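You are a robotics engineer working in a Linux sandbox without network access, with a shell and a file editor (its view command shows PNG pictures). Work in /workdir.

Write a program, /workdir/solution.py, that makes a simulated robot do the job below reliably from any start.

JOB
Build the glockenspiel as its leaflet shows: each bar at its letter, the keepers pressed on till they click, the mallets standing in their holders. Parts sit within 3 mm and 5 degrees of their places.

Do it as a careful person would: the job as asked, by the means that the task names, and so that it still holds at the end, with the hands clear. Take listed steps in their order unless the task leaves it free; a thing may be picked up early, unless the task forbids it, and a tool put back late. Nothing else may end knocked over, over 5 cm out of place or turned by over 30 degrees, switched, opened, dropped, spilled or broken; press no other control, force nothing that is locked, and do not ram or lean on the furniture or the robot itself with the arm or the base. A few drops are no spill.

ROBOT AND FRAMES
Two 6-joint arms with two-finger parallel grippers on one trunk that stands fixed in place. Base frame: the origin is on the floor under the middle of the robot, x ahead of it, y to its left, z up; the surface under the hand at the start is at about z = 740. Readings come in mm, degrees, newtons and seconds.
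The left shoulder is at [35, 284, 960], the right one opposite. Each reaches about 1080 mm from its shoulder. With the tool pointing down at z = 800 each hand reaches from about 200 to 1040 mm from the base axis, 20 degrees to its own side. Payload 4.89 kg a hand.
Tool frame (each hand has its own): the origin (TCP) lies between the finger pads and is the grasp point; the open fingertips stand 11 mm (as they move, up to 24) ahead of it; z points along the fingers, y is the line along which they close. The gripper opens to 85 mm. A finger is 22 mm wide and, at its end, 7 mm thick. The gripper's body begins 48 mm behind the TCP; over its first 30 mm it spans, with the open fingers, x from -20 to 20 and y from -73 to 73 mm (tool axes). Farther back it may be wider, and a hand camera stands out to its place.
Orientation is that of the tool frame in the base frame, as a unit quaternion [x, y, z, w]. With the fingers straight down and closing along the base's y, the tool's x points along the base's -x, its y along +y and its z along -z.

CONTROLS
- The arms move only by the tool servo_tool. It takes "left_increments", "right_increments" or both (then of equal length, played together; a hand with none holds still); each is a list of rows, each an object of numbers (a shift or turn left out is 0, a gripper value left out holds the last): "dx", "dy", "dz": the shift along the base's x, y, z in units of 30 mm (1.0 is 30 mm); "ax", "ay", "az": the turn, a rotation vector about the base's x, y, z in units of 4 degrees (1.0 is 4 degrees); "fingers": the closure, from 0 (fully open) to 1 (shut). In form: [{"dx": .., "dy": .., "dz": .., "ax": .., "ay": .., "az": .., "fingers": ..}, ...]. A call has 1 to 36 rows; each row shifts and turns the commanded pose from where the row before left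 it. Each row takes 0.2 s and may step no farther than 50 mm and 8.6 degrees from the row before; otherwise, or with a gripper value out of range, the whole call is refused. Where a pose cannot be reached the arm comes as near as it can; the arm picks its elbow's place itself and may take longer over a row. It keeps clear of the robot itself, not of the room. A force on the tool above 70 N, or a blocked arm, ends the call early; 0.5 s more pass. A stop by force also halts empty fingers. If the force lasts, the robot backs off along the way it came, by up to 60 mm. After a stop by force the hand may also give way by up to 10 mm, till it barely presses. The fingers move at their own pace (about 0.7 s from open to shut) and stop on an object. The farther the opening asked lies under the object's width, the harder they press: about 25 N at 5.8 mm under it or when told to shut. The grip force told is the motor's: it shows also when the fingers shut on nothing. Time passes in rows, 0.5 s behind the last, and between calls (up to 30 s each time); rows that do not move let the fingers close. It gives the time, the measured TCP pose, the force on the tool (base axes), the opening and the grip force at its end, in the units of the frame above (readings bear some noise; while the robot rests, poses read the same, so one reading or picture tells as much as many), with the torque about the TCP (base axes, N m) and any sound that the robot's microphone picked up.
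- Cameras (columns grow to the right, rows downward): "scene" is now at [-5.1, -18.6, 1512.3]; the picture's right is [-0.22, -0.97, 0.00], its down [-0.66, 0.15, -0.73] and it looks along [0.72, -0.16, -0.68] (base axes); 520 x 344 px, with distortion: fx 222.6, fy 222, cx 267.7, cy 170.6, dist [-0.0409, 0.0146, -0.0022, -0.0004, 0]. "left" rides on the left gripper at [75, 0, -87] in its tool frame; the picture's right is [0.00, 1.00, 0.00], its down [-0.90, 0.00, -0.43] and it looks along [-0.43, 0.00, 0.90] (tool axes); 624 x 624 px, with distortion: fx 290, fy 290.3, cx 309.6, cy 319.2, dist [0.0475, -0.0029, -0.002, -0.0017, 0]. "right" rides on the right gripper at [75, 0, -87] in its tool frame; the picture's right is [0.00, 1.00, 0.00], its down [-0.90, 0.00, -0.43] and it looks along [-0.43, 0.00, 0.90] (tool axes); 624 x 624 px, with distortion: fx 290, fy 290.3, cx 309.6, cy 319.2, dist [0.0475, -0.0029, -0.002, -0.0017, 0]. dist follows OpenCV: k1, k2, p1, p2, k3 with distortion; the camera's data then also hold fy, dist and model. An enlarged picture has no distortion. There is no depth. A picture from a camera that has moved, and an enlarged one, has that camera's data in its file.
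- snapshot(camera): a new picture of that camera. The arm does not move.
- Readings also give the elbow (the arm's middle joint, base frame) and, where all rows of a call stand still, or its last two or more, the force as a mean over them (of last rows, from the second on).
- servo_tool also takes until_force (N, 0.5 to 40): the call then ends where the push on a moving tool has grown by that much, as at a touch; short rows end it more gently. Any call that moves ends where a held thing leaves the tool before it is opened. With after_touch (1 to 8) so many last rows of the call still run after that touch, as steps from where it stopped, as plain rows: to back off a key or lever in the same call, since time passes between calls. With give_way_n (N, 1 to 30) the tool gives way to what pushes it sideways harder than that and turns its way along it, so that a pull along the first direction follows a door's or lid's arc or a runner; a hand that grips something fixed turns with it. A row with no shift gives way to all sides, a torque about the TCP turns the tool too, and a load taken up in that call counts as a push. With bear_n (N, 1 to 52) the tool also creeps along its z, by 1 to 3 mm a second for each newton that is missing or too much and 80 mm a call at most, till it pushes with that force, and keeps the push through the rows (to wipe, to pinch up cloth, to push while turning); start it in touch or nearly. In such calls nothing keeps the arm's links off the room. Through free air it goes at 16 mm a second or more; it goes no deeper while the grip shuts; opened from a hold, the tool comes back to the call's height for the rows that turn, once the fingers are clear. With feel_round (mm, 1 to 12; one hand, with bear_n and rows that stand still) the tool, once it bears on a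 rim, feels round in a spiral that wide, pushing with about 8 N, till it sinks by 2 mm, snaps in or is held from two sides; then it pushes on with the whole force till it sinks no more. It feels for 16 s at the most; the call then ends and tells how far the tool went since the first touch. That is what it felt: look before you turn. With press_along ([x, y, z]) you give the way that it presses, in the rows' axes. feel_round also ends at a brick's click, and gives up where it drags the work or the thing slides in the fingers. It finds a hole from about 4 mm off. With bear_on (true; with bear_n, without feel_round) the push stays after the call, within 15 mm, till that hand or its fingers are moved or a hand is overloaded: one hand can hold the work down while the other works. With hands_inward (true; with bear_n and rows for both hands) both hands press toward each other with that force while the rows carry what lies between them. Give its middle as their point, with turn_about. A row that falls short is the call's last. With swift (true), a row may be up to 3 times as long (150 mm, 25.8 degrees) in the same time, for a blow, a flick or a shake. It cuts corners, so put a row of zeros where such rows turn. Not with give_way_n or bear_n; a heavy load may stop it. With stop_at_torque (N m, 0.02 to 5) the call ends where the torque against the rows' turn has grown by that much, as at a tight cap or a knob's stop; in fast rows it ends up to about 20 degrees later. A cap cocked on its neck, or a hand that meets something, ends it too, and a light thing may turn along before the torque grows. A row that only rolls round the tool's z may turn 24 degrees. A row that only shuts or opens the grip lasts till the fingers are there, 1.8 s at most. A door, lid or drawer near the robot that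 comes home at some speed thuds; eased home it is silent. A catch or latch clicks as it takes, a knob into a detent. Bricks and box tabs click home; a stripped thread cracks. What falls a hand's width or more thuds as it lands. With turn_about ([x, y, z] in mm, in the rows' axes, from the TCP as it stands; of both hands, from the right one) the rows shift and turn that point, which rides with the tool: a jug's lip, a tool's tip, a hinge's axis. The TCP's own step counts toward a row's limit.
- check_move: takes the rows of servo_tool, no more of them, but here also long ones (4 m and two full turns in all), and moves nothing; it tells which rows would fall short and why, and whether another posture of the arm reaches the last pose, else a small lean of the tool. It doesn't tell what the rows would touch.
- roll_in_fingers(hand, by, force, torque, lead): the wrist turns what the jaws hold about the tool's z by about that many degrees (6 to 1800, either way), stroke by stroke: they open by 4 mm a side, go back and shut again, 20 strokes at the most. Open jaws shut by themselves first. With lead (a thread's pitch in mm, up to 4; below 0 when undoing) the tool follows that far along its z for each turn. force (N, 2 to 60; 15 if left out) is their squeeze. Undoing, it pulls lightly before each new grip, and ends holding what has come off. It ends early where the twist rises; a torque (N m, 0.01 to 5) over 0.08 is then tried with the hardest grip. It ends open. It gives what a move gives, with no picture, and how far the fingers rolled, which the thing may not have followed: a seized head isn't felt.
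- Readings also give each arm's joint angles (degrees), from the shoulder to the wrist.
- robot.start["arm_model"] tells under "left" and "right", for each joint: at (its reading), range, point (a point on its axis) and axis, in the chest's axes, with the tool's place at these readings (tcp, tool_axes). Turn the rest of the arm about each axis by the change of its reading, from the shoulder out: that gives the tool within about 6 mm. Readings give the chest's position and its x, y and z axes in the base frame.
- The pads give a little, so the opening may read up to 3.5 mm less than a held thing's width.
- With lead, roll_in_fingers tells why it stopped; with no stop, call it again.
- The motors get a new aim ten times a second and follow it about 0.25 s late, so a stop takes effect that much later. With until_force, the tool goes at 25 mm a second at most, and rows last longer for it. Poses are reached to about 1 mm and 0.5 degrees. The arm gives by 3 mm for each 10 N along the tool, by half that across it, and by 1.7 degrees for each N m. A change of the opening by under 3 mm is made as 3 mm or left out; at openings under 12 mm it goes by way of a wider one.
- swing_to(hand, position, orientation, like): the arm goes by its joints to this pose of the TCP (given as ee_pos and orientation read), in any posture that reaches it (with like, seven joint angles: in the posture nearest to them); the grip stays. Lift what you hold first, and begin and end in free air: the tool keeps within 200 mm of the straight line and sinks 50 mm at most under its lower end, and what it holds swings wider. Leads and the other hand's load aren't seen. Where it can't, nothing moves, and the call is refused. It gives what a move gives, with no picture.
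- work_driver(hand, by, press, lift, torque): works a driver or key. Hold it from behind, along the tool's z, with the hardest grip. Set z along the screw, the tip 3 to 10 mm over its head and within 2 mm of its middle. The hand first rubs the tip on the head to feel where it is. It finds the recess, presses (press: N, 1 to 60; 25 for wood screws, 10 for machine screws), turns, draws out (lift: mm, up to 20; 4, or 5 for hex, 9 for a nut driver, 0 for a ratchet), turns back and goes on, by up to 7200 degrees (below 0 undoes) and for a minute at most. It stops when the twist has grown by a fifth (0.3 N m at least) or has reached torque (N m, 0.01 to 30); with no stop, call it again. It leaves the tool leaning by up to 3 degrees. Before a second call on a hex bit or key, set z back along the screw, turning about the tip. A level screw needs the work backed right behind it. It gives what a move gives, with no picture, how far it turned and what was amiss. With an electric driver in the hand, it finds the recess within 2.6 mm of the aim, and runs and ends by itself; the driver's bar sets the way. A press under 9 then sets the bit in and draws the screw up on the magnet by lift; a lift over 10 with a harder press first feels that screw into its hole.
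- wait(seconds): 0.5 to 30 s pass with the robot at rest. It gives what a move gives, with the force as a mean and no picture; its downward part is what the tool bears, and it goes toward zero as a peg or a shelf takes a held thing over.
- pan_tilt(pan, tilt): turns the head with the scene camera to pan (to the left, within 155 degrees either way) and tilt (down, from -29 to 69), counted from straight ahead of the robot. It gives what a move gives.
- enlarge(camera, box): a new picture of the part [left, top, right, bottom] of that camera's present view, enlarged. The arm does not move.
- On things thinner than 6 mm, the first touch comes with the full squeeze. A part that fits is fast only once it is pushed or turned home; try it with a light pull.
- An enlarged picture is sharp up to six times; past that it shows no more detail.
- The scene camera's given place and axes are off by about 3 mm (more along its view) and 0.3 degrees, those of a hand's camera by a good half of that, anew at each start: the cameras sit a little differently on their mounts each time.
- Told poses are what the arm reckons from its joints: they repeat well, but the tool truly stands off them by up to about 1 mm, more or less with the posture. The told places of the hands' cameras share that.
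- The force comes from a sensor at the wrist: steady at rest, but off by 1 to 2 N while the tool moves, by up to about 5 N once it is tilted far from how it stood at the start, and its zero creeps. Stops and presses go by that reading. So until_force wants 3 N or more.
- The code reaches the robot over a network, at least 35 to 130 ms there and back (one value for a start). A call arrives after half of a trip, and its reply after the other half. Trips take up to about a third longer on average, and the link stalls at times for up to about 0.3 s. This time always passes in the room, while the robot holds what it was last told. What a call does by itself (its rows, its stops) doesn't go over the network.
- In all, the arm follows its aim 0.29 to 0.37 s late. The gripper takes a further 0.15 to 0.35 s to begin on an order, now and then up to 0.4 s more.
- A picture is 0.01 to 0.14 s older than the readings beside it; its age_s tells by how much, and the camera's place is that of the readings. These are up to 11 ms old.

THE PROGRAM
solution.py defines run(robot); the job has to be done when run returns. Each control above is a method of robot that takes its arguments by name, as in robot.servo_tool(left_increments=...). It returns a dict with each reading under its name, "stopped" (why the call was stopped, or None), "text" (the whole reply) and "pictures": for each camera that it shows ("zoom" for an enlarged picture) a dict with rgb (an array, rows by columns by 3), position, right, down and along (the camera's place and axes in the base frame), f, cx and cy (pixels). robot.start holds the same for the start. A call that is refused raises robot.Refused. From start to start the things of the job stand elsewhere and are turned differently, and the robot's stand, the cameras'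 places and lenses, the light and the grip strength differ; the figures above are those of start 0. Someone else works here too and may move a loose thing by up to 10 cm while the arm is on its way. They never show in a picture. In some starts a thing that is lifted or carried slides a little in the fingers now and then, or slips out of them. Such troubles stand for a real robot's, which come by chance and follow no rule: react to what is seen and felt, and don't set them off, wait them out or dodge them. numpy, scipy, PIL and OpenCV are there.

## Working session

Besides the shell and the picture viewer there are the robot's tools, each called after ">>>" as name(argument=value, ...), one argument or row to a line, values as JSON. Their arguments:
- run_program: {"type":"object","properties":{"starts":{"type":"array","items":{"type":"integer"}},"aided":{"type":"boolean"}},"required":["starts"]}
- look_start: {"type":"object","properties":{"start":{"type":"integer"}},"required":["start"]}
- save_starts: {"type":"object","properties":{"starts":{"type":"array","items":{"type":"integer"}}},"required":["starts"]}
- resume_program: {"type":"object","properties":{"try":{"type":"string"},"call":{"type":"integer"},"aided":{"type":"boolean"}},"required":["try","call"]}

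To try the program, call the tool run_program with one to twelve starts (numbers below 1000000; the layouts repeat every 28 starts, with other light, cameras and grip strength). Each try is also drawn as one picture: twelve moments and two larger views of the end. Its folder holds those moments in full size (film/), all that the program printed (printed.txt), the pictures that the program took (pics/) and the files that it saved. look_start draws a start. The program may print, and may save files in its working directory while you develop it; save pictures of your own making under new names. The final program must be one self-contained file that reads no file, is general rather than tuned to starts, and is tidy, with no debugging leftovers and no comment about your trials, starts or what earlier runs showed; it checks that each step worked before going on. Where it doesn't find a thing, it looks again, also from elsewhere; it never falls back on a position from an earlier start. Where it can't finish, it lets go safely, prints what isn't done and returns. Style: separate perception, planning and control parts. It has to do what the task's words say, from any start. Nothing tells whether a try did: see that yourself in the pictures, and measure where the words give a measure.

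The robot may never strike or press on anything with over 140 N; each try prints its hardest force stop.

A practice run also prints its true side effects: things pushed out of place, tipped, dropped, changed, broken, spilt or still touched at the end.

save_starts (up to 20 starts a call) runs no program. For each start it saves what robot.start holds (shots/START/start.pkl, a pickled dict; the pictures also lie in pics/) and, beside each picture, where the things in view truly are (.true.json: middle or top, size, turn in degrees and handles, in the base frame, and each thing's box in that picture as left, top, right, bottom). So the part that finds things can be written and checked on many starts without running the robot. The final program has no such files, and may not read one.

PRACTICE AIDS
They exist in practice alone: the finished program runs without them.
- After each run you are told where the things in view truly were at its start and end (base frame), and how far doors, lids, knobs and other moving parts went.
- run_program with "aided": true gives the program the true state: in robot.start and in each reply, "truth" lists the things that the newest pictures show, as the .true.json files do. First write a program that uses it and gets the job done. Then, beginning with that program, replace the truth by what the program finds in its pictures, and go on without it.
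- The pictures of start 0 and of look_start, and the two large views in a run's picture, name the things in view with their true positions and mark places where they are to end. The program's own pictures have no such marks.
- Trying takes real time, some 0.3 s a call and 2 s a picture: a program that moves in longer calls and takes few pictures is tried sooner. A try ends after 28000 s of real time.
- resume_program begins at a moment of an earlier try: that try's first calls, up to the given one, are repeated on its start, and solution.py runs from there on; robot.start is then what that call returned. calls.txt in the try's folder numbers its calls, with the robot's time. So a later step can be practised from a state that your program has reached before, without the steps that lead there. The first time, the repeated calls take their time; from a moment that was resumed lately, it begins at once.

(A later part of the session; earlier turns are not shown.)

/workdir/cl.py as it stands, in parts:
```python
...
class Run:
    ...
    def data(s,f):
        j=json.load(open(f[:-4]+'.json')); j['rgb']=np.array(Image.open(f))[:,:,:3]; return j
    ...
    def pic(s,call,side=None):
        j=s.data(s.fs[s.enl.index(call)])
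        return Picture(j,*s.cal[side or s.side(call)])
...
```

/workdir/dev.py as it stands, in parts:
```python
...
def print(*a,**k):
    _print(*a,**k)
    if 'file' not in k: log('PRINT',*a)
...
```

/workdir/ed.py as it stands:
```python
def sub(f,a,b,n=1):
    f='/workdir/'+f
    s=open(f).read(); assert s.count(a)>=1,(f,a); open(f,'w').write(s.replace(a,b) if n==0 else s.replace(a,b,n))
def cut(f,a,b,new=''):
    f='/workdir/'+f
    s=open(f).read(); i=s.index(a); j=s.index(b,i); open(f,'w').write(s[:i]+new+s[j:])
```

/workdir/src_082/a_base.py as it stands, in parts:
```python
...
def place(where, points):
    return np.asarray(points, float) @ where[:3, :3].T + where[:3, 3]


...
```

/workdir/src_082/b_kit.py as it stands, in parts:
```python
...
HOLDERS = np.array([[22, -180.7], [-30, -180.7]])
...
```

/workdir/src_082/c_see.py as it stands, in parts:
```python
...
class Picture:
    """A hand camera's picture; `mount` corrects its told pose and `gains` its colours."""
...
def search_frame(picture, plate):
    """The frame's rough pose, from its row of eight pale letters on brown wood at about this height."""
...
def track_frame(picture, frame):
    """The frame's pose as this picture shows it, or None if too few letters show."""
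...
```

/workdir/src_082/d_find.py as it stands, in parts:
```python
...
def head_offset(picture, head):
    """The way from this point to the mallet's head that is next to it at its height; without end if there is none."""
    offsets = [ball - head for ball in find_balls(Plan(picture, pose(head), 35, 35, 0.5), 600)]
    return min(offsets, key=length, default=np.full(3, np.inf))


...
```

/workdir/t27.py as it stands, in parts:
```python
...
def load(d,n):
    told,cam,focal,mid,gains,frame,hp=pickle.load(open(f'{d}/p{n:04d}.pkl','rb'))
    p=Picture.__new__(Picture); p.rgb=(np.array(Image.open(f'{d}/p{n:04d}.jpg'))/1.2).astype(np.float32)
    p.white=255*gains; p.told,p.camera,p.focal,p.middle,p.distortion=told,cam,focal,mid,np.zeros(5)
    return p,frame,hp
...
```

>>> run_program(
  starts=[136,137,138,139,140,141,142,143,144,145,146,147],
)

```text
start 136: the program ran to its end; ended at 1281 s after 683 calls; force stops 0; side effects: none; picture: runs/082_start136/film.png
truly, at the start (base frame, mm): felt strip middle [813.0, -114.0, 753.0], turned -90.0 degrees; mallet middle [702.0, -93.0, 761.0], turned 0.0 degrees; felt strip middle [776.0, -114.0, 753.0], turned -90.0 degrees; mallet middle [737.0, -125.0, 761.0], turned 180.0 degrees; low c note bar middle [879.0, 173.0, 758.0], turned 0.0 degrees; d note bar middle [936.0, -401.0, 758.0], turned 0.0 degrees; e note bar middle [993.0, 173.0, 758.0], turned 0.0 degrees; f note bar middle [822.0, -401.0, 758.0], turned 0.0 degrees; g note bar middle [822.0, 173.0, 758.0], turned 0.0 degrees; a note bar middle [993.0, -401.0, 758.0], turned 0.0 degrees; b note bar middle [936.0, 173.0, 758.0], turned 0.0 degrees; high c note bar middle [879.0, -401.0, 758.0], turned 0.0 degrees; rubber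 keeper middle [772.0, 121.0, 755.0], turned 6.0 degrees; rubber keeper middle [767.0, -296.0, 755.0], turned 99.0 degrees; rubber keeper middle [700.0, 173.0, 755.0], turned -116.0 degrees; rubber keeper middle [709.0, -388.0, 755.0], turned 113.0 degrees
truly, at the end (base frame, mm): felt strip middle [990.0, -96.0, 785.0], turned -93.0 degrees; mallet middle [962.0, -276.0, 869.0], turned 16.0 degrees; felt strip middle [891.0, -96.0, 785.0], turned -87.0 degrees; mallet middle [910.0, -277.0, 869.0], turned 164.0 degrees; low c note bar middle [941.0, 39.0, 792.0], turned 90.0 degrees; d note bar middle [941.0, 0.0, 792.0], turned 90.0 degrees; e note bar middle [941.0, -37.0, 792.0], turned 90.0 degrees; f note bar middle [940.0, -75.0, 792.0], turned 90.0 degrees; g note bar middle [940.0, -115.0, 792.0], turned -90.0 degrees; a note bar middle [940.0, -151.0, 792.0], turned -90.0 degrees; b note bar middle [940.0, -190.0, 792.0], turned -90.0 degrees; high c note bar middle [940.0, -229.0, 792.0], turned 90.0 degrees; rubber keeper middle [985.0, 38.0, 802.0], turned -7.0 degrees; rubber keeper middle [980.0, -38.0, 802.0], turned -100.0 degrees; rubber keeper middle [983.0, 0.0, 802.0], turned -105.0 degrees; rubber keeper middle [979.0, -76.0, 802.0], turned -124.0 degrees
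high C bar: a move was stopped: stopped in row 4 (right hand): the held thing left the tool; the commanded pose is now the measured one
high C bar: the fingers missed the high C bar
keeper of B: a move was stopped: stopped in row 7 (right hand): the held thing left the tool; the commanded pose is now the measured one
The glockenspiel is built.

start 137: the program ran to its end; ended at 986 s after 580 calls; force stops 0; side effects: none; picture: runs/082_start137/film.png
truly, at the start (base frame, mm): felt strip middle [763.0, -214.0, 753.0], turned -90.0 degrees; mallet middle [652.0, -193.0, 761.0], turned 0.0 degrees; felt strip middle [726.0, -214.0, 753.0], turned -90.0 degrees; mallet middle [687.0, -225.0, 761.0], turned 180.0 degrees; low c note bar middle [829.0, 73.0, 758.0], turned 0.0 degrees; d note bar middle [886.0, -501.0, 758.0], turned 0.0 degrees; e note bar middle [943.0, 73.0, 758.0], turned 0.0 degrees; f note bar middle [772.0, -501.0, 758.0], turned 0.0 degrees; g note bar middle [772.0, 73.0, 758.0], turned 0.0 degrees; a note bar middle [943.0, -501.0, 758.0], turned 0.0 degrees; b note bar middle [886.0, 73.0, 758.0], turned 0.0 degrees; high c note bar middle [829.0, -501.0, 758.0], turned 0.0 degrees; rubber keeper middle [689.0, -75.0, 755.0], turned 27.0 degrees; rubber keeper middle [721.0, -413.0, 755.0], turned -55.0 degrees; rubber keeper middle [668.0, 44.0, 755.0], turned -90.0 degrees; rubber keeper middle [668.0, -472.0, 755.0], turned -90.0 degrees
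truly, at the end (base frame, mm): felt strip middle [842.0, -196.0, 785.0], turned -87.0 degrees; mallet middle [913.0, -375.0, 869.0], turned 16.0 degrees; felt strip middle [940.0, -196.0, 785.0], turned -93.0 degrees; mallet middle [861.0, -376.0, 869.0], turned 165.0 degrees; low c note bar middle [891.0, -61.0, 792.0], turned 90.0 degrees; d note bar middle [892.0, -99.0, 792.0], turned -90.0 degrees; e note bar middle [892.0, -137.0, 792.0], turned -90.0 degrees; f note bar middle [891.0, -175.0, 792.0], turned -90.0 degrees; g note bar middle [891.0, -213.0, 792.0], turned -90.0 degrees; a note bar middle [891.0, -251.0, 792.0], turned 90.0 degrees; b note bar middle [890.0, -290.0, 792.0], turned -90.0 degrees; high c note bar middle [890.0, -328.0, 792.0], turned -90.0 degrees; rubber keeper middle [933.0, -100.0, 802.0], turned 25.0 degrees; rubber keeper middle [930.0, -138.0, 802.0], turned -90.0 degrees; rubber keeper middle [935.0, -62.0, 802.0], turned 159.0 degrees; rubber keeper middle [929.0, -176.0, 802.0], turned -74.0 degrees
G bar: the G bar slipped out of the fingers
The glockenspiel is built.

start 138: the program ran to its end; ended at 1112 s after 579 calls; force stops 0; side effects: none; picture: runs/082_start138/film.png
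truly, at the start (base frame, mm): felt strip middle [813.0, -164.0, 753.0], turned -90.0 degrees; mallet middle [702.0, -143.0, 761.0], turned 0.0 degrees; felt strip middle [776.0, -164.0, 753.0], turned -90.0 degrees; mallet middle [737.0, -175.0, 761.0], turned 180.0 degrees; low c note bar middle [879.0, 123.0, 758.0], turned 0.0 degrees; d note bar middle [936.0, -451.0, 758.0], turned 0.0 degrees; e note bar middle [993.0, 123.0, 758.0], turned 0.0 degrees; f note bar middle [822.0, -451.0, 758.0], turned 0.0 degrees; g note bar middle [822.0, 123.0, 758.0], turned 0.0 degrees; a note bar middle [993.0, -451.0, 758.0], turned 0.0 degrees; b note bar middle [936.0, 123.0, 758.0], turned 0.0 degrees; high c note bar middle [879.0, -451.0, 758.0], turned 0.0 degrees; rubber keeper middle [737.0, -10.0, 755.0], turned 66.0 degrees; rubber keeper middle [718.0, 94.0, 755.0], turned -90.0 degrees; rubber keeper middle [705.0, -442.0, 755.0], turned 176.0 degrees; rubber keeper middle [737.0, 144.0, 755.0], turned 113.0 degrees
truly, at the end (base frame, mm): felt strip middle [989.0, -146.0, 785.0], turned -93.0 degrees; mallet middle [962.0, -326.0, 869.0], turned 15.0 degrees; felt strip middle [891.0, -146.0, 785.0], turned -87.0 degrees; mallet middle [911.0, -327.0, 869.0], turned 165.0 degrees; low c note bar middle [941.0, -12.0, 792.0], turned 90.0 degrees; d note bar middle [941.0, -50.0, 792.0], turned -90.0 degrees; e note bar middle [940.0, -88.0, 792.0], turned -90.0 degrees; f note bar middle [941.0, -126.0, 792.0], turned -90.0 degrees; g note bar middle [941.0, -165.0, 792.0], turned -90.0 degrees; a note bar middle [940.0, -202.0, 792.0], turned 90.0 degrees; b note bar middle [941.0, -240.0, 792.0], turned -90.0 degrees; high c note bar middle [940.0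, -278.0, 792.0], turned -90.0 degrees; rubber keeper middle [982.0, -50.0, 802.0], turned 82.0 degrees; rubber keeper middle [980.0, -88.0, 802.0], turned -74.0 degrees; rubber keeper middle [985.0, -12.0, 802.0], turned 128.0 degrees; rubber keeper middle [979.0, -126.0, 802.0], turned -139.0 degrees
G bar: the G bar slipped out of the fingers
The glockenspiel is built.

start 139: the program ran to its end; ended at 998 s after 593 calls; force stops 0; side effects: none; picture: runs/082_start139/film.png
truly, at the start (base frame, mm): felt strip middle [763.0, -264.0, 753.0], turned -90.0 degrees; mallet middle [652.0, -243.0, 761.0], turned 0.0 degrees; felt strip middle [726.0, -264.0, 753.0], turned -90.0 degrees; mallet middle [687.0, -275.0, 761.0], turned -180.0 degrees; low c note bar middle [829.0, 23.0, 758.0], turned 0.0 degrees; d note bar middle [886.0, -551.0, 758.0], turned 0.0 degrees; e note bar middle [943.0, 23.0, 758.0], turned 0.0 degrees; f note bar middle [772.0, -551.0, 758.0], turned 0.0 degrees; g note bar middle [772.0, 23.0, 758.0], turned 0.0 degrees; a note bar middle [943.0, -551.0, 758.0], turned 0.0 degrees; b note bar middle [886.0, 23.0, 758.0], turned 0.0 degrees; high c note bar middle [829.0, -551.0, 758.0], turned 0.0 degrees; rubber keeper middle [739.0, -47.0, 755.0], turned -70.0 degrees; rubber keeper middle [730.0, -463.0, 755.0], turned -168.0 degrees; rubber keeper middle [668.0, -6.0, 755.0], turned -90.0 degrees; rubber keeper middle [652.0, -487.0, 755.0], turned -57.0 degrees
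truly, at the end (base frame, mm): felt strip middle [939.0, -244.0, 785.0], turned -93.0 degrees; mallet middle [913.0, -424.0, 869.0], turned 16.0 degrees; felt strip middle [841.0, -245.0, 785.0], turned -87.0 degrees; mallet middle [861.0, -424.0, 869.0], turned 166.0 degrees; low c note bar middle [890.0, -110.0, 792.0], turned -90.0 degrees; d note bar middle [889.0, -149.0, 792.0], turned 90.0 degrees; e note bar middle [889.0, -186.0, 792.0], turned -90.0 degrees; f note bar middle [891.0, -224.0, 792.0], turned -90.0 degrees; g note bar middle [890.0, -262.0, 792.0], turned 90.0 degrees; a note bar middle [891.0, -300.0, 792.0], turned -90.0 degrees; b note bar middle [890.0, -338.0, 792.0], turned -90.0 degrees; high c note bar middle [890.0, -377.0, 792.0], turned -90.0 degrees; rubber keeper middle [929.0, -186.0, 802.0], turned -89.0 degrees; rubber keeper middle [933.0, -110.0, 802.0], turned -90.0 degrees; rubber keeper middle [928.0, -224.0, 802.0], turned -110.0 degrees; rubber keeper middle [922.0, -376.0, 802.0], turned 117.0 degrees
keeper of G: the fingers missed the keeper
The glockenspiel is built.

start 140: the program ran to its end; ended at 882 s after 511 calls; force stops 0; side effects: none; picture: runs/082_start140/film.png
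truly, at the start (base frame, mm): felt strip middle [763.0, -264.0, 753.0], turned -90.0 degrees; mallet middle [652.0, -243.0, 761.0], turned 0.0 degrees; felt strip middle [726.0, -264.0, 753.0], turned -90.0 degrees; mallet middle [687.0, -275.0, 761.0], turned -180.0 degrees; low c note bar middle [829.0, 23.0, 758.0], turned 0.0 degrees; d note bar middle [886.0, -551.0, 758.0], turned 0.0 degrees; e note bar middle [943.0, 23.0, 758.0], turned 0.0 degrees; f note bar middle [772.0, -551.0, 758.0], turned 0.0 degrees; g note bar middle [772.0, 23.0, 758.0], turned 0.0 degrees; a note bar middle [943.0, -551.0, 758.0], turned 0.0 degrees; b note bar middle [886.0, 23.0, 758.0], turned 0.0 degrees; high c note bar middle [829.0, -551.0, 758.0], turned 0.0 degrees; rubber keeper middle [708.0, -49.0, 755.0], turned -90.0 degrees; rubber keeper middle [731.0, -452.0, 755.0], turned 2.0 degrees; rubber keeper middle [668.0, -6.0, 755.0], turned -90.0 degrees; rubber keeper middle [668.0, -522.0, 755.0], turned -90.0 degrees
truly, at the end (base frame, mm): felt strip middle [938.0, -242.0, 785.0], turned -92.0 degrees; mallet middle [912.0, -423.0, 869.0], turned 16.0 degrees; felt strip middle [840.0, -243.0, 785.0], turned -87.0 degrees; mallet middle [859.0, -423.0, 869.0], turned 166.0 degrees; low c note bar middle [889.0, -108.0, 792.0], turned -90.0 degrees; d note bar middle [888.0, -147.0, 792.0], turned 90.0 degrees; e note bar middle [888.0, -184.0, 792.0], turned -90.0 degrees; f note bar middle [890.0, -222.0, 792.0], turned 90.0 degrees; g note bar middle [889.0, -260.0, 792.0], turned 90.0 degrees; a note bar middle [889.0, -299.0, 792.0], turned -90.0 degrees; b note bar middle [889.0, -336.0, 792.0], turned -90.0 degrees; high c note bar middle [890.0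, -375.0, 792.0], turned 90.0 degrees; rubber keeper middle [930.0, -146.0, 802.0], turned -90.0 degrees; rubber keeper middle [928.0, -184.0, 802.0], turned -89.0 degrees; rubber keeper middle [927.0, -222.0, 802.0], turned -131.0 degrees; rubber keeper middle [921.0, -375.0, 802.0], turned 67.0 degrees
The glockenspiel is built.

start 141: the program ran to its end; ended at 1019 s after 574 calls; force stops 0; side effects: none; picture: runs/082_start141/film.png
truly, at the start (base frame, mm): felt strip middle [763.0, -214.0, 753.0], turned -90.0 degrees; mallet middle [652.0, -193.0, 761.0], turned 0.0 degrees; felt strip middle [726.0, -214.0, 753.0], turned -90.0 degrees; mallet middle [687.0, -225.0, 761.0], turned -180.0 degrees; low c note bar middle [829.0, 73.0, 758.0], turned 0.0 degrees; d note bar middle [886.0, -501.0, 758.0], turned 0.0 degrees; e note bar middle [943.0, 73.0, 758.0], turned 0.0 degrees; f note bar middle [772.0, -501.0, 758.0], turned 0.0 degrees; g note bar middle [772.0, 73.0, 758.0], turned 0.0 degrees; a note bar middle [943.0, -501.0, 758.0], turned 0.0 degrees; b note bar middle [886.0, 73.0, 758.0], turned 0.0 degrees; high c note bar middle [829.0, -501.0, 758.0], turned 0.0 degrees; rubber keeper middle [699.0, -55.0, 755.0], turned 171.0 degrees; rubber keeper middle [691.0, -369.0, 755.0], turned 60.0 degrees; rubber keeper middle [668.0, 44.0, 755.0], turned -90.0 degrees; rubber keeper middle [651.0, -448.0, 755.0], turned 56.0 degrees
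truly, at the end (base frame, mm): felt strip middle [940.0, -196.0, 785.0], turned -93.0 degrees; mallet middle [913.0, -376.0, 869.0], turned 19.0 degrees; felt strip middle [842.0, -196.0, 785.0], turned -87.0 degrees; mallet middle [862.0, -377.0, 869.0], turned 161.0 degrees; low c note bar middle [891.0, -61.0, 792.0], turned 90.0 degrees; d note bar middle [891.0, -99.0, 792.0], turned -90.0 degrees; e note bar middle [891.0, -137.0, 792.0], turned -90.0 degrees; f note bar middle [891.0, -175.0, 792.0], turned -90.0 degrees; g note bar middle [890.0, -213.0, 792.0], turned -90.0 degrees; a note bar middle [890.0, -251.0, 792.0], turned -90.0 degrees; b note bar middle [890.0, -289.0, 792.0], turned -90.0 degrees; high c note bar middle [890.0, -327.0, 792.0], turned -90.0 degrees; rubber keeper middle [932.0, -100.0, 802.0], turned 167.0 degrees; rubber keeper middle [930.0, -138.0, 802.0], turned -90.0 degrees; rubber keeper middle [935.0, -62.0, 802.0], turned 173.0 degrees; rubber keeper middle [929.0, -176.0, 802.0], turned 10.0 degrees
The glockenspiel is built.

start 142: the program ran to its end; ended at 1065 s after 594 calls; force stops 0; side effects: none; picture: runs/082_start142/film.png
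truly, at the start (base frame, mm): felt strip middle [763.0, -114.0, 753.0], turned -90.0 degrees; mallet middle [652.0, -93.0, 761.0], turned 0.0 degrees; felt strip middle [726.0, -114.0, 753.0], turned -90.0 degrees; mallet middle [687.0, -125.0, 761.0], turned 180.0 degrees; low c note bar middle [829.0, 173.0, 758.0], turned 0.0 degrees; d note bar middle [886.0, -401.0, 758.0], turned 0.0 degrees; e note bar middle [943.0, 173.0, 758.0], turned 0.0 degrees; f note bar middle [772.0, -401.0, 758.0], turned 0.0 degrees; g note bar middle [772.0, 173.0, 758.0], turned 0.0 degrees; a note bar middle [943.0, -401.0, 758.0], turned 0.0 degrees; b note bar middle [886.0, 173.0, 758.0], turned 0.0 degrees; high c note bar middle [829.0, -401.0, 758.0], turned 0.0 degrees; rubber keeper middle [691.0, 24.0, 755.0], turned -157.0 degrees; rubber keeper middle [708.0, -329.0, 755.0], turned -90.0 degrees; rubber keeper middle [668.0, 144.0, 755.0], turned -90.0 degrees; rubber keeper middle [668.0, -372.0, 755.0], turned -90.0 degrees
truly, at the end (base frame, mm): felt strip middle [939.0, -93.0, 785.0], turned -92.0 degrees; mallet middle [913.0, -274.0, 869.0], turned 16.0 degrees; felt strip middle [840.0, -94.0, 785.0], turned -87.0 degrees; mallet middle [860.0, -274.0, 869.0], turned 166.0 degrees; low c note bar middle [889.0, 41.0, 792.0], turned -89.0 degrees; d note bar middle [889.0, 2.0, 792.0], turned 91.0 degrees; e note bar middle [889.0, -35.0, 792.0], turned -90.0 degrees; f note bar middle [890.0, -74.0, 792.0], turned 90.0 degrees; g note bar middle [890.0, -111.0, 792.0], turned -90.0 degrees; a note bar middle [889.0, -149.0, 792.0], turned -90.0 degrees; b note bar middle [890.0, -187.0, 792.0], turned -90.0 degrees; high c note bar middle [890.0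, -226.0, 792.0], turned 90.0 degrees; rubber keeper middle [930.0, 2.0, 802.0], turned -158.0 degrees; rubber keeper middle [928.0, -36.0, 802.0], turned -89.0 degrees; rubber keeper middle [933.0, 40.0, 802.0], turned -90.0 degrees; rubber keeper middle [927.0, -74.0, 802.0], turned -157.0 degrees
high C bar: a move was stopped: stopped in row 4 (right hand): the held thing left the tool; the commanded pose is now the measured one
The glockenspiel is built.

start 143: the program ran to its end; ended at 1095 s after 588 calls; force stops 0; side effects: none; picture: runs/082_start143/film.png
truly, at the start (base frame, mm): felt strip middle [763.0, -214.0, 753.0], turned -90.0 degrees; mallet middle [652.0, -193.0, 761.0], turned 0.0 degrees; felt strip middle [726.0, -214.0, 753.0], turned -90.0 degrees; mallet middle [687.0, -225.0, 761.0], turned -180.0 degrees; low c note bar middle [829.0, 73.0, 758.0], turned 0.0 degrees; d note bar middle [886.0, -501.0, 758.0], turned 0.0 degrees; e note bar middle [943.0, 73.0, 758.0], turned 0.0 degrees; f note bar middle [772.0, -501.0, 758.0], turned 0.0 degrees; g note bar middle [772.0, 73.0, 758.0], turned 0.0 degrees; a note bar middle [943.0, -501.0, 758.0], turned 0.0 degrees; b note bar middle [886.0, 73.0, 758.0], turned 0.0 degrees; high c note bar middle [829.0, -501.0, 758.0], turned 0.0 degrees; rubber keeper middle [690.0, 6.0, 755.0], turned 51.0 degrees; rubber keeper middle [699.0, -454.0, 755.0], turned -145.0 degrees; rubber keeper middle [668.0, 44.0, 755.0], turned -90.0 degrees; rubber keeper middle [668.0, -472.0, 755.0], turned -90.0 degrees
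truly, at the end (base frame, mm): felt strip middle [842.0, -196.0, 785.0], turned -87.0 degrees; mallet middle [912.0, -376.0, 869.0], turned 17.0 degrees; felt strip middle [940.0, -196.0, 785.0], turned -93.0 degrees; mallet middle [858.0, -376.0, 869.0], turned 161.0 degrees; low c note bar middle [891.0, -61.0, 792.0], turned 90.0 degrees; d note bar middle [892.0, -99.0, 792.0], turned 90.0 degrees; e note bar middle [891.0, -137.0, 792.0], turned 90.0 degrees; f note bar middle [891.0, -175.0, 792.0], turned 90.0 degrees; g note bar middle [891.0, -213.0, 792.0], turned 90.0 degrees; a note bar middle [890.0, -252.0, 792.0], turned 90.0 degrees; b note bar middle [890.0, -289.0, 792.0], turned -90.0 degrees; high c note bar middle [890.0, -328.0, 792.0], turned -90.0 degrees; rubber keeper middle [933.0, -100.0, 802.0], turned 52.0 degrees; rubber keeper middle [930.0, -138.0, 802.0], turned -91.0 degrees; rubber keeper middle [936.0, -62.0, 802.0], turned -7.0 degrees; rubber keeper middle [929.0, -176.0, 802.0], turned -89.0 degrees
near felt strip: the felt strip is no longer where it was
near felt strip: something is in the way of the fingers at the felt strip
near felt strip: something is in the way of the fingers at the felt strip
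keeper of high C: the frame's letters do not show
The glockenspiel is built.

start 144: the program ran to its end; ended at 958 s after 547 calls; force stops 0; side effects: none; picture: runs/082_start144/film.png
truly, at the start (base frame, mm): felt strip middle [763.0, -264.0, 753.0], turned -90.0 degrees; mallet middle [652.0, -243.0, 761.0], turned 0.0 degrees; felt strip middle [726.0, -264.0, 753.0], turned -90.0 degrees; mallet middle [687.0, -275.0, 761.0], turned -180.0 degrees; low c note bar middle [829.0, 23.0, 758.0], turned 0.0 degrees; d note bar middle [886.0, -551.0, 758.0], turned 0.0 degrees; e note bar middle [943.0, 23.0, 758.0], turned 0.0 degrees; f note bar middle [772.0, -551.0, 758.0], turned 0.0 degrees; g note bar middle [772.0, 23.0, 758.0], turned 0.0 degrees; a note bar middle [943.0, -551.0, 758.0], turned 0.0 degrees; b note bar middle [886.0, 23.0, 758.0], turned 0.0 degrees; high c note bar middle [829.0, -551.0, 758.0], turned 0.0 degrees; rubber keeper middle [699.0, -132.0, 755.0], turned 62.0 degrees; rubber keeper middle [703.0, -445.0, 755.0], turned -70.0 degrees; rubber keeper middle [668.0, -6.0, 755.0], turned -90.0 degrees; rubber keeper middle [653.0, -549.0, 755.0], turned 36.0 degrees
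truly, at the end (base frame, mm): felt strip middle [940.0, -246.0, 785.0], turned -93.0 degrees; mallet middle [912.0, -426.0, 869.0], turned 16.0 degrees; felt strip middle [842.0, -246.0, 785.0], turned -87.0 degrees; mallet middle [861.0, -426.0, 869.0], turned 165.0 degrees; low c note bar middle [891.0, -112.0, 792.0], turned -90.0 degrees; d note bar middle [890.0, -149.0, 792.0], turned -90.0 degrees; e note bar middle [890.0, -187.0, 792.0], turned -90.0 degrees; f note bar middle [891.0, -227.0, 792.0], turned -90.0 degrees; g note bar middle [890.0, -264.0, 792.0], turned -90.0 degrees; a note bar middle [891.0, -301.0, 792.0], turned 90.0 degrees; b note bar middle [890.0, -339.0, 792.0], turned -90.0 degrees; high c note bar middle [891.0, -378.0, 792.0], turned -90.0 degrees; rubber keeper middle [933.0, -150.0, 802.0], turned 68.0 degrees; rubber keeper middle [930.0, -188.0, 802.0], turned -90.0 degrees; rubber keeper middle [935.0, -112.0, 802.0], turned -15.0 degrees; rubber keeper middle [929.0, -226.0, 802.0], turned -88.0 degrees
The glockenspiel is built.

start 145: the program ran to its end; ended at 1122 s after 577 calls; force stops 0; side effects: none; picture: runs/082_start145/film.png
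truly, at the start (base frame, mm): felt strip middle [813.0, -164.0, 753.0], turned -90.0 degrees; mallet middle [702.0, -143.0, 761.0], turned 0.0 degrees; felt strip middle [776.0, -164.0, 753.0], turned -90.0 degrees; mallet middle [737.0, -175.0, 761.0], turned 180.0 degrees; low c note bar middle [879.0, 123.0, 758.0], turned 0.0 degrees; d note bar middle [936.0, -451.0, 758.0], turned 0.0 degrees; e note bar middle [993.0, 123.0, 758.0], turned 0.0 degrees; f note bar middle [822.0, -451.0, 758.0], turned 0.0 degrees; g note bar middle [822.0, 123.0, 758.0], turned 0.0 degrees; a note bar middle [993.0, -451.0, 758.0], turned 0.0 degrees; b note bar middle [936.0, 123.0, 758.0], turned 0.0 degrees; high c note bar middle [879.0, -451.0, 758.0], turned 0.0 degrees; rubber keeper middle [752.0, 72.0, 755.0], turned 129.0 degrees; rubber keeper middle [769.0, -404.0, 755.0], turned 175.0 degrees; rubber keeper middle [709.0, 120.0, 755.0], turned -98.0 degrees; rubber keeper middle [718.0, -422.0, 755.0], turned -90.0 degrees
truly, at the end (base frame, mm): felt strip middle [990.0, -146.0, 785.0], turned -93.0 degrees; mallet middle [963.0, -326.0, 869.0], turned 15.0 degrees; felt strip middle [891.0, -146.0, 785.0], turned -87.0 degrees; mallet middle [911.0, -326.0, 869.0], turned 165.0 degrees; low c note bar middle [942.0, -12.0, 792.0], turned 90.0 degrees; d note bar middle [940.0, -51.0, 792.0], turned 90.0 degrees; e note bar middle [941.0, -88.0, 792.0], turned -90.0 degrees; f note bar middle [941.0, -126.0, 792.0], turned -90.0 degrees; g note bar middle [941.0, -165.0, 792.0], turned -90.0 degrees; a note bar middle [940.0, -202.0, 792.0], turned 90.0 degrees; b note bar middle [941.0, -240.0, 792.0], turned -90.0 degrees; high c note bar middle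 [941.0, -279.0, 792.0], turned 90.0 degrees; rubber keeper middle [983.0, -50.0, 802.0], turned 143.0 degrees; rubber keeper middle [980.0, -88.0, 802.0], turned -84.0 degrees; rubber keeper middle [985.0, -12.0, 802.0], turned -77.0 degrees; rubber keeper middle [979.0, -126.0, 802.0], turned -22.0 degrees
F bar: a move was stopped: stopped in row 11 (right hand): the held thing left the tool; the commanded pose is now the measured one
The glockenspiel is built.

start 146: the program ran to its end; ended at 1211 s after 671 calls; force stops 0; side effects: none; picture: runs/082_start146/film.png
truly, at the start (base frame, mm): felt strip middle [763.0, -164.0, 753.0], turned -90.0 degrees; mallet middle [652.0, -143.0, 761.0], turned 0.0 degrees; felt strip middle [726.0, -164.0, 753.0], turned -90.0 degrees; mallet middle [687.0, -175.0, 761.0], turned 180.0 degrees; low c note bar middle [829.0, 123.0, 758.0], turned 0.0 degrees; d note bar middle [886.0, -451.0, 758.0], turned 0.0 degrees; e note bar middle [943.0, 123.0, 758.0], turned 0.0 degrees; f note bar middle [772.0, -451.0, 758.0], turned 0.0 degrees; g note bar middle [772.0, 123.0, 758.0], turned 0.0 degrees; a note bar middle [943.0, -451.0, 758.0], turned 0.0 degrees; b note bar middle [886.0, 123.0, 758.0], turned 0.0 degrees; high c note bar middle [829.0, -451.0, 758.0], turned 0.0 degrees; rubber keeper middle [720.0, 46.0, 755.0], turned -48.0 degrees; rubber keeper middle [715.0, -395.0, 755.0], turned -66.0 degrees; rubber keeper middle [681.0, 71.0, 755.0], turned -7.0 degrees; rubber keeper middle [668.0, -422.0, 755.0], turned -90.0 degrees
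truly, at the end (base frame, mm): felt strip middle [940.0, -146.0, 785.0], turned -93.0 degrees; mallet middle [913.0, -326.0, 869.0], turned 16.0 degrees; felt strip middle [842.0, -146.0, 785.0], turned -87.0 degrees; mallet middle [859.0, -327.0, 869.0], turned 166.0 degrees; low c note bar middle [891.0, -11.0, 792.0], turned -90.0 degrees; d note bar middle [892.0, -50.0, 792.0], turned 90.0 degrees; e note bar middle [891.0, -88.0, 792.0], turned -90.0 degrees; f note bar middle [892.0, -125.0, 792.0], turned 90.0 degrees; g note bar middle [891.0, -165.0, 792.0], turned 90.0 degrees; a note bar middle [891.0, -201.0, 792.0], turned 90.0 degrees; b note bar middle [890.0, -239.0, 792.0], turned -90.0 degrees; high c note bar middle [891.0, -279.0, 792.0], turned 90.0 degrees; rubber keeper middle [933.0, -50.0, 802.0], turned -48.0 degrees; rubber keeper middle [930.0, -88.0, 802.0], turned -20.0 degrees; rubber keeper middle [935.0, -12.0, 802.0], turned -130.0 degrees; rubber keeper middle [929.0, -126.0, 802.0], turned -58.0 degrees
E bar: a move was stopped: stopped in row 6 (left hand): the held thing left the tool; the commanded pose is now the measured one
B bar: a move was stopped: stopped in row 6 (right hand): the held thing left the tool; the commanded pose is now the measured one
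keeper of E: a move was stopped: stopped in row 8 (right hand): the held thing left the tool; the commanded pose is now the measured one
keeper of high C: the frame's letters do not show
keeper of high C: a move was stopped: stopped in row 4 (right hand): the held thing left the tool; the commanded pose is now the measured one
The glockenspiel is built.

start 147: the program ran to its end; ended at 1062 s after 593 calls; force stops 0; side effects: none; picture: runs/082_start147/film.png
truly, at the start (base frame, mm): felt strip middle [763.0, -214.0, 753.0], turned -90.0 degrees; mallet middle [652.0, -193.0, 761.0], turned 0.0 degrees; felt strip middle [726.0, -214.0, 753.0], turned -90.0 degrees; mallet middle [687.0, -225.0, 761.0], turned 180.0 degrees; low c note bar middle [829.0, 73.0, 758.0], turned 0.0 degrees; d note bar middle [886.0, -501.0, 758.0], turned 0.0 degrees; e note bar middle [943.0, 73.0, 758.0], turned 0.0 degrees; f note bar middle [772.0, -501.0, 758.0], turned 0.0 degrees; g note bar middle [772.0, 73.0, 758.0], turned 0.0 degrees; a note bar middle [943.0, -501.0, 758.0], turned 0.0 degrees; b note bar middle [886.0, 73.0, 758.0], turned 0.0 degrees; high c note bar middle [829.0, -501.0, 758.0], turned 0.0 degrees; rubber keeper middle [699.0, -41.0, 755.0], turned -23.0 degrees; rubber keeper middle [702.0, -450.0, 755.0], turned -122.0 degrees; rubber keeper middle [668.0, 44.0, 755.0], turned -90.0 degrees; rubber keeper middle [649.0, -495.0, 755.0], turned 78.0 degrees
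truly, at the end (base frame, mm): felt strip middle [940.0, -197.0, 785.0], turned -93.0 degrees; mallet middle [912.0, -377.0, 869.0], turned 19.0 degrees; felt strip middle [842.0, -196.0, 785.0], turned -87.0 degrees; mallet middle [861.0, -377.0, 869.0], turned 161.0 degrees; low c note bar middle [892.0, -63.0, 792.0], turned -90.0 degrees; d note bar middle [892.0, -100.0, 792.0], turned -90.0 degrees; e note bar middle [891.0, -138.0, 792.0], turned -90.0 degrees; f note bar middle [891.0, -176.0, 792.0], turned -90.0 degrees; g note bar middle [891.0, -214.0, 792.0], turned -90.0 degrees; a note bar middle [891.0, -252.0, 792.0], turned -90.0 degrees; b note bar middle [891.0, -290.0, 792.0], turned -90.0 degrees; high c note bar middle [891.0, -329.0, 792.0], turned -90.0 degrees; rubber keeper middle [933.0, -101.0, 802.0], turned -22.0 degrees; rubber keeper middle [929.0, -177.0, 802.0], turned -91.0 degrees; rubber keeper middle [935.0, -63.0, 802.0], turned -136.0 degrees; rubber keeper middle [930.0, -139.0, 802.0], turned -68.0 degrees
The glockenspiel is built.
```

```bash
cd /workdir && ls runs/082_start143 runs/082_start143/film && tail -22 runs/082_start143/calls.txt | cut -c1-150 && grep -n "def head_offset" -A22 src/d_find.py && grep -n "def holds_shaft" -A14 src/d_find.py
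```

```text
runs/082_start143:
calls.txt
film
film.png
pics
printed.txt
solution.py

runs/082_start143/film:
00_0s.png
01_38s.png
02_76s.png
03_112s.png
04_166s.png
05_244s.png
06_387s.png
07_554s.png
08_719s.png
09_842s.png
10_985s.png
11_1095s.png
567 1061.5 s servo_tool
568 1065.1 s servo_tool
569 1065.2 s enlarge
570 1065.3 s enlarge
571 1066.7 s servo_tool
572 1068.0 s servo_tool
573 1068.1 s enlarge
574 1068.2 s enlarge
575 1072.8 s servo_tool
576 1073.9 s servo_tool
577 1075.5 s servo_tool
578 1077.1 s servo_tool
579 1078.2 s servo_tool
580 1079.4 s servo_tool
581 1081.4 s servo_tool
582 1082.9 s servo_tool
583 1087.5 s servo_tool
584 1087.6 s enlarge
585 1087.7 s enlarge
586 1089.1 s servo_tool
587 1090.2 s servo_tool
588 1094.6 s servo_tool
318:def head_offset(picture, head):
319-    """The way from this point to the mallet's head that is next to it at its height; without end if there is none."""
320-    offsets = [ball - head for ball in find_balls(Plan(picture, pose(head), 35, 35, 0.5), 600)]
321-    return min(offsets, key=length, default=np.full(3, np.inf))
322-
323-
324-def sits(picture, kind, where):
325-    """Whether the picture shows a part at this pose; a mallet may lean a little, but no end of a felt may ride up."""
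326-    if kind is MALLET:
327-        return length(head_offset(picture, place(where, (0, 0, MALLET_HEAD)))) < 18
328-    if kind is FELT:
329-        plans = [Plan(picture, where @ pose((along, 0, 5)), half, 2, 0.25)
330-                 for along, half in ((0, 146), (-151.5, 0.25), (151.5, 0.25))]
331-        body, *past_ends = (np.median(np.add(*tints(plan.rgb))) > 0.55 for plan in plans)
332-        return body and not any(past_ends)
333-    part = fit_part(picture, kind, where, (2, 2, 2, 1, 1, 1), 3)
334-    return part.support > 0.45 and offset(part, where) < 2.5
282:def holds_shaft(picture, holder):
283-    """Whether a pale shaft hides the red wood of the holder's mouth, but not that of its near wall."""
284-    across = (-1.5, 0, 1.5)
285-    patches = lattice(range(5), across, (HOLDER_Z,))[:, :, 0], lattice((-11,), across, range(14, 25))[0]
286-    mouth, wall = (np.median(tints(picture.colours(place(holder, patch)))[0]) for patch in patches)
287-    return wall > mouth + 0.08
288-
289-
290-def shows_hole(keeper):
291-    """Whether the keeper's upper end has the hole in it."""
292-    middle, rim = (keeper.picture.colours(place(keeper.pose, ring(radius, 7))[None]).mean() for radius in (1.0, 3.8))
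293-    return middle < 0.7 * rim
294-
295-
296-def cluttered(picture, points):
```

View /workdir/runs/082_start143/film.png

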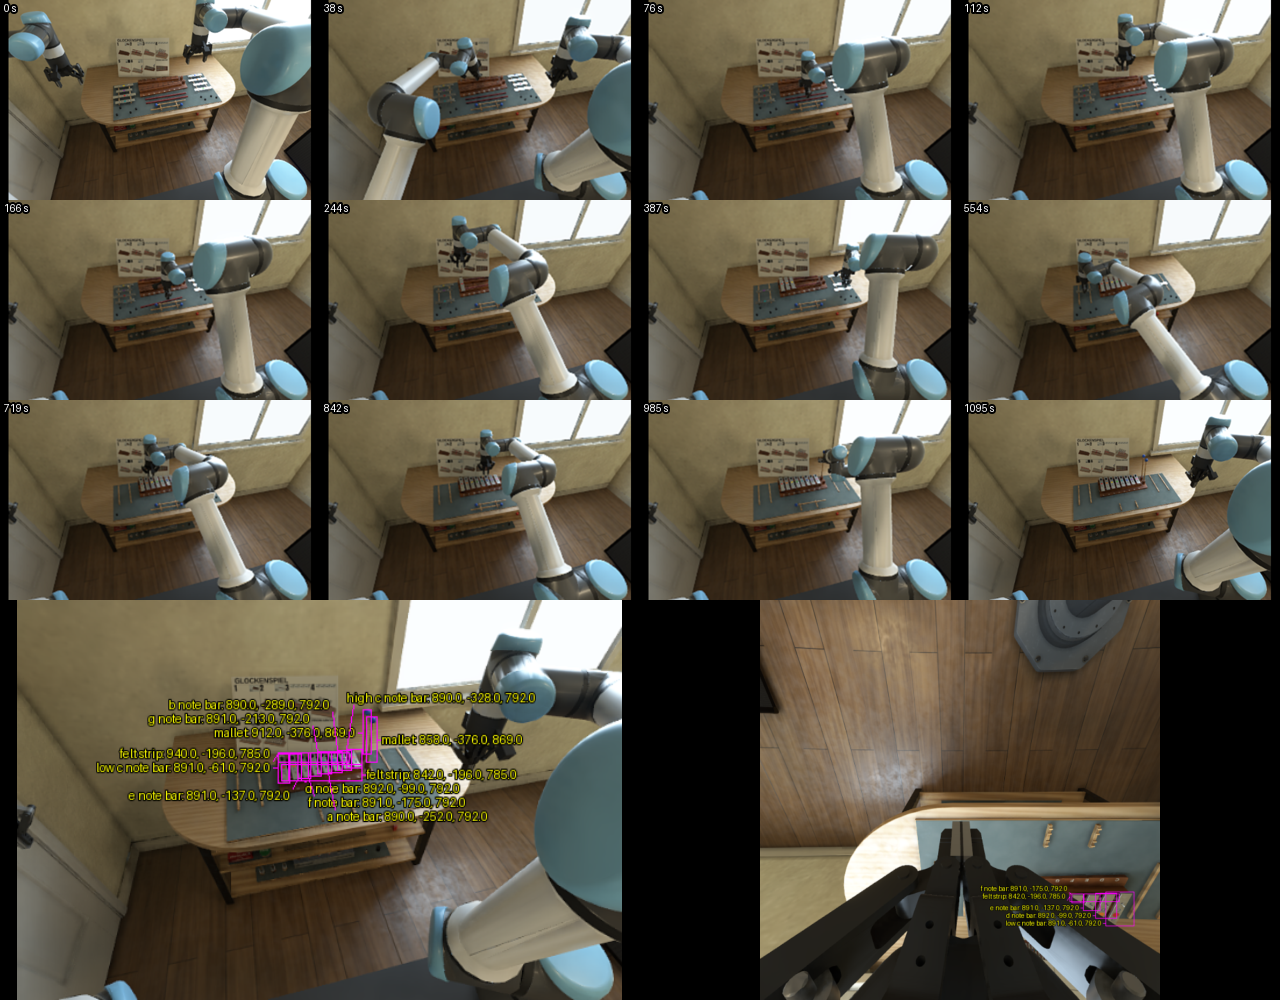

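```bash
cd /workdir && cat cl.py mkstate.py && grep -n "def find_balls" -A22 src/d_find.py && ls shots | tr '\n' ' '
```

```text
# helpers for clean runs: frame/calibration and pictures by call number
import glob,json,pickle,sys,os,numpy as np
from PIL import Image
from main import *
np.set_printoptions(precision=2,suppress=True,linewidth=170)
class Run:
    def __init__(s,run):
        s.d=d='runs/'+run
        s.fs=sorted(glob.glob(f'{d}/pics/*_zoom.png'),key=lambda f:int(f.split('/')[-1].split('_')[0]))
        s.enl=[int(l.split()[0]) for l in open(f'{d}/calls.txt') if 'enlarge' in l]
        if os.path.exists(d+'/cal.pkl'): s.frame,s.cal=pickle.load(open(d+'/cal.pkl','rb')); return
        ds=[s.data(f) for f in s.fs[:11]]
        frame=search_frame(Picture(ds[0]),761); s.cal={}
        for side,k in (('left',1),('right',6)):
            mount,frame=calibrate([Picture(x) for x in ds[k:k+5]],frame); s.cal[side]=(mount,colour_gains(Picture(ds[k]),frame))
        s.frame=frame; pickle.dump((frame,s.cal),open(d+'/cal.pkl','wb'))
    def data(s,f):
        j=json.load(open(f[:-4]+'.json')); j['rgb']=np.array(Image.open(f))[:,:,:3]; return j
    def meta(s,call): return json.load(open(s.fs[s.enl.index(call)][:-4]+'.json'))
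    def pic(s,call,side=None):
        j=s.data(s.fs[s.enl.index(call)])
        return Picture(j,*s.cal[side or s.side(call)])
    def side(s,call):
        j=s.meta(call); return j.get('camera') or j.get('of') or 'right'
# mkstate.py RUN START CALL FILLED : state file for resuming a clean run
import glob,json,pickle,sys,numpy as np
from PIL import Image
from main import *
run,start,call,filled=sys.argv[1],sys.argv[2],int(sys.argv[3]),int(sys.argv[4]); d='runs/'+run
fs=sorted(glob.glob(f'{d}/pics/*_zoom.png'),key=lambda f:int(f.split('/')[-1].split('_')[0]))
def data(f):
    j=json.load(open(f[:-4]+'.json')); j['rgb']=np.array(Image.open(f))[:,:,:3]; return j
ds=[data(f) for f in fs[:11]]
frame=search_frame(Picture(ds[0]),761); cal={}
for side,k in (('left',1),('right',6)):
    mount,frame=calibrate([Picture(x) for x in ds[k:k+5]],frame); cal[side]=(mount,colour_gains(Picture(ds[k]),frame))
pickle.dump(dict(frame=frame,loose=[],slots=[],filled=filled,hand='right',cal=cal),open(f'{d}/state_{call}.pkl','wb'))
st=pickle.load(open(f'shots/{start}/start.pkl','rb')); st.pop('truth',None)
st['pictures']={k:{**v,'rgb':np.zeros((*np.shape(v['rgb'])[:2],1),np.uint8)[:,:,:0]} for k,v in st['pictures'].items()}
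pickle.dump(st,open(f'{d}/start.pkl','wb')); print(frame[:3,3])
207:def find_balls(plan, most):
208-    """The middles of round blue patches of up to this area."""
209-    red, blue = tints(plan.rgb)
210-    patches = plan.blobs((blue > 0.4) & (red < 0.1), 270, most)
211-    return [middle for middle, long, short, _, _ in patches if long < 1.8 * short]
212-
213-
214-def find_mallets(picture, plan, frame):
215-    """A mallet is found by its head and the shaft that runs from it."""
216-    for middle in find_balls(plan, 1000):
217-        ball = picture.at_height(middle, frame[2, 3])
218-        heading = strip_headings(picture, ball, np.arange(20, 195, 4), 4, 360)[0] + 180
219-        yield best_of(fit_long_part(picture, MALLET, pose(ball, heading), frame[2, 3], (MAT_Z + 13,),
220-                                    pose(pitch=pitch) @ pose((0, 0, -MALLET_HEAD))) for pitch in (90, 88))
221-
222-
223-FINDERS = {"felt": find_felts, "bar": find_bars, "keeper": find_keepers, "mallet": find_mallets}
224-
225-
226-def find_parts(picture, frame, area, kind):
227-    """The parts of this kind's family that lie between the points of `area`."""
228-    low, high = area.min(0), area.max(0)
229-    half = (high - low)[:2] / 2
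0 1 10 11 114 118 12 122 127 13 14 15 16 17 18 19 2 20 21 22 23 24 25 26 27 3 4 5 6 7 8 9 
```

>>> save_starts(
  starts=[143,146,141],
)

```text
shots/143: start.pkl, pics/000_scene.true.json, pics/000_right.true.json, pics/000_left.true.json
shots/146: start.pkl, pics/000_scene.true.json, pics/000_right.true.json, pics/000_left.true.json
shots/141: start.pkl, pics/000_scene.true.json, pics/000_right.true.json, pics/000_left.true.json
```

```bash
cd /workdir && cat > t39.py <<'EOF'
from cl import *
from multiprocessing import Pool
TRUE={136:(962,-276,910,-277),137:(913,-375,861,-376),138:(962,-326,911,-327),139:(913,-424,861,-424),140:(912,-423,859,-423),141:(913,-376,862,-377),
142:(913,-274,860,-274),143:(912,-376,858,-376),144:(912,-426,861,-426),145:(963,-326,911,-326),146:(913,-326,859,-327),147:(912,-377,861,-377)}
def one(n):
    r=Run(f'082_start{n}'); out=[]
    k=len(r.enl)-1
    fr=r.frame
    for a,b in ((r.enl[-4],r.enl[-3]),(r.enl[-2],r.enl[-1])):
        f=track_frame(r.pic(a,'right'),fr)
        if f is None: out.append('  none'); continue
        heads=place(f,np.c_[HOLDERS,[207,207]])
        p=r.pic(b,'right')
        o=[head_offset(p,h)[:2] for h in heads]
        t=np.reshape(TRUE[n],(2,2))-heads[:,:2]
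        out.append(f'{n} call {b} frame {np.round(f[:3,3],1)} seen far {o[0]} near {o[1]}')
    out.append(f'      true middle - seen holder: far {t[0]} near {t[1]}')
    return '\n'.join(out)
if __name__=='__main__':
    with Pool(4) as p:
        for s in p.map(one,list(TRUE)): print(s)
EOF
timeout 550 python3 t39.py; python3 -c "
import json;d=json.load(open('shots/143/pics/000_scene.true.json'))
for t in (d if isinstance(d,list) else d.get('things',d)): print(str(t)[:200])" | grep -v -E "keeper|bar" | head
```

```text
{'name': 'felt strip', 'centre': [763.0, -214.0, 753.0], 'size': [300.0, 10.0, 10.0], 'yaw': -90.0, 'tilt': 0, 'foot_top_z': [748.0, 758.0], 'box': [234, 159, 306, 173]}
{'name': 'mallet', 'centre': [652.0, -193.0, 761.0], 'size': [22.0, 22.0, 218.0], 'yaw': 0.0, 'tilt': 90, 'foot_top_z': [747.0, 774.0], 'box': [244, 177, 300, 190]}
{'name': 'felt strip', 'centre': [726.0, -214.0, 753.0], 'size': [300.0, 10.0, 10.0], 'yaw': -90.0, 'tilt': 0, 'foot_top_z': [748.0, 758.0], 'box': [236, 164, 309, 179]}
{'name': 'mallet', 'centre': [687.0, -225.0, 761.0], 'size': [22.0, 22.0, 218.0], 'yaw': -180.0, 'tilt': 90, 'foot_top_z': [747.0, 774.0], 'box': [251, 171, 304, 183]}multiprocessing.pool.RemoteTraceback: 
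"""
Traceback (most recent call last):
  File "/workdir/t39.py", line 6, in one
    r=Run(f'082_start{n}'); out=[]
  File "/workdir/cl.py", line 15, in __init__
    mount,frame=calibrate([Picture(x) for x in ds[k:k+5]],frame); s.cal[side]=(mount,colour_gains(Picture(ds[k]),frame))
                ~~~~~~~~~^^^^^^^^^^^^^^^^^^^^^^^^^^^^^^^^^^^^^^^
  File "/workdir/main.py", line 419, in calibrate
    if len(letters := read_letters(picture, frame)) >= 3]
                      ~~~~~~~~~~~~^^^^^^^^^^^^^^^^
  File "/workdir/main.py", line 369, in read_letters
    middle = place(frame, letter)
  File "/workdir/main.py", line 70, in place
    return np.asarray(points, float) @ where[:3, :3].T + where[:3, 3]
                                       ~~~~~^^^^^^^^
TypeError: 'NoneType' object is not subscriptable
"""

The above exception was the direct cause of the following exception:

Traceback (most recent call last):
  File "/workdir/t39.py", line 21, in <module>
    for s in p.map(one,list(TRUE)): print(s)
             ~~~~~^^^^^^^^^^^^^^^^
TypeError: 'NoneType' object is not subscriptable
```

```bash
cd /workdir && python3 - <<'EOF'
from ed import *
sub('cl.py','''        ds=[s.data(f) for f in s.fs[:11]]
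        frame=search_frame(Picture(ds[0]),761); s.cal={}
''','''        ds=[s.data(f) for f in s.fs[:15]]
        while (frame:=search_frame(Picture(ds[0]),761)) is None: ds.pop(0); print(run,'no frame in an overview')
        s.cal={}
''')
EOF
timeout 570 python3 t39.py
```

```text
136 call 670 frame [939.7 -94.4 761.3] seen far [ 0.65 -1.02] near [-4.79  0.69]
136 call 680 frame [939.6 -94.6 761.2] seen far [-0.05 -0.31] near [ 0.   -1.73]
      true middle - seen holder: far [ 0.57 -0.67] near [ 0.57 -1.72]
137 call 563 frame [ 891.6 -196.6  761. ] seen far [-7.46 -3.04] near [ 0.96 -0.98]
137 call 577 frame [ 891.5 -196.5  761.2] seen far [0.45 1.47] near [ 0.26 -0.81]
      true middle - seen holder: far [-0.21  2.29] near [-0.21  1.2 ]
138 call 572 frame [ 941.3 -144.8  760.8] seen far [inf inf] near [ 0.03 -0.74]
138 call 576 frame [ 941.7 -144.4  760.8] seen far [-0.42 -0.46] near [-0.48 -1.41]
      true middle - seen holder: far [-1.68 -0.86] near [-0.68 -1.88]
139 call 581 frame [ 890.5 -243.6  761. ] seen far [ 0.42 -0.03] near [ 4.6  -0.44]
139 call 590 frame [ 890.3 -243.5  760.9] seen far [0.34 0.26] near [0.32 0.04]
      true middle - seen holder: far [-0.33  0.09] near [-0.33  0.38]
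140 call 504 frame [ 889.5 -242.6  760.8] seen far [inf inf] near [-1.26 -1.07]
140 call 508 frame [ 889.4 -242.2  760.8] seen far [-0.19 -0.73] near [-1.51 -1.34]
      true middle - seen holder: far [-0.62 -0.24] near [-1.62  0.11]
141 call 561 frame [ 890.  -195.5  762.4] seen far [-0.29 -0.8 ] near [6.05 1.43]
141 call 571 frame [ 890.1 -195.8  762.2] seen far [-0.23 -0.69] near [ 1.05 -2.52]
      true middle - seen holder: far [0.86 0.5 ] near [ 1.86 -0.48]
142 call 581 frame [888.2 -94.5 760.5] seen far [-2.59  3.22] near [1.04 0.55]
142 call 591 frame [888.5 -94.6 760.5] seen far [1.34 0.19] near [0.82 0.55]
      true middle - seen holder: far [1.18 1.18] near [0.18 1.54]
143 call 574 frame [ 889.6 -194.1  761. ] seen far [ 0.08 -0.16] near [4.36 0.36]
143 call 585 frame [ 889.6 -194.1  760.9] seen far [ 0.36 -0.27] near [-2.48 -0.92]
      true middle - seen holder: far [ 1.08 -1.13] near [-0.92 -1.33]
144 call 533 frame [ 891.4 -246.1  761.1] seen far [-0.38 -0.75] near [-6.38 -4.15]
144 call 544 frame [ 891.8 -245.9  761.3] seen far [-0.49 -0.77] near [0.26 0.02]
      true middle - seen holder: far [-1.51  0.64] near [-0.51  0.55]
145 call 564 frame [ 941.5 -146.1  760.3] seen far [ 1.47 -9.02] near [ 1.74 -1.43]
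145 call 574 frame [ 941.  -145.7  760.7] seen far [1.12 0.34] near [ 1.02 -0.  ]
      true middle - seen holder: far [-0.34  0.38] near [-0.34  0.48]
146 call 658 frame [ 892.4 -144.2  762. ] seen far [ 1.19 -1.07] near [4.5  0.65]
146 call 668 frame [ 892.1 -144.2  761.9] seen far [-0.41 -0.18] near [-2.81 -1.03]
      true middle - seen holder: far [-1.41 -1.18] near [-3.41 -2.08]
147 call 578 frame [ 890.9 -196.1  761. ] seen far [-4.34  3.37] near [-0.19  0.21]
147 call 590 frame [ 890.9 -196.1  760.9] seen far [-2.93 -1.07] near [-0.1   0.12]
      true middle - seen holder: far [-0.06 -0.14] near [ 0.93 -0.38]
```

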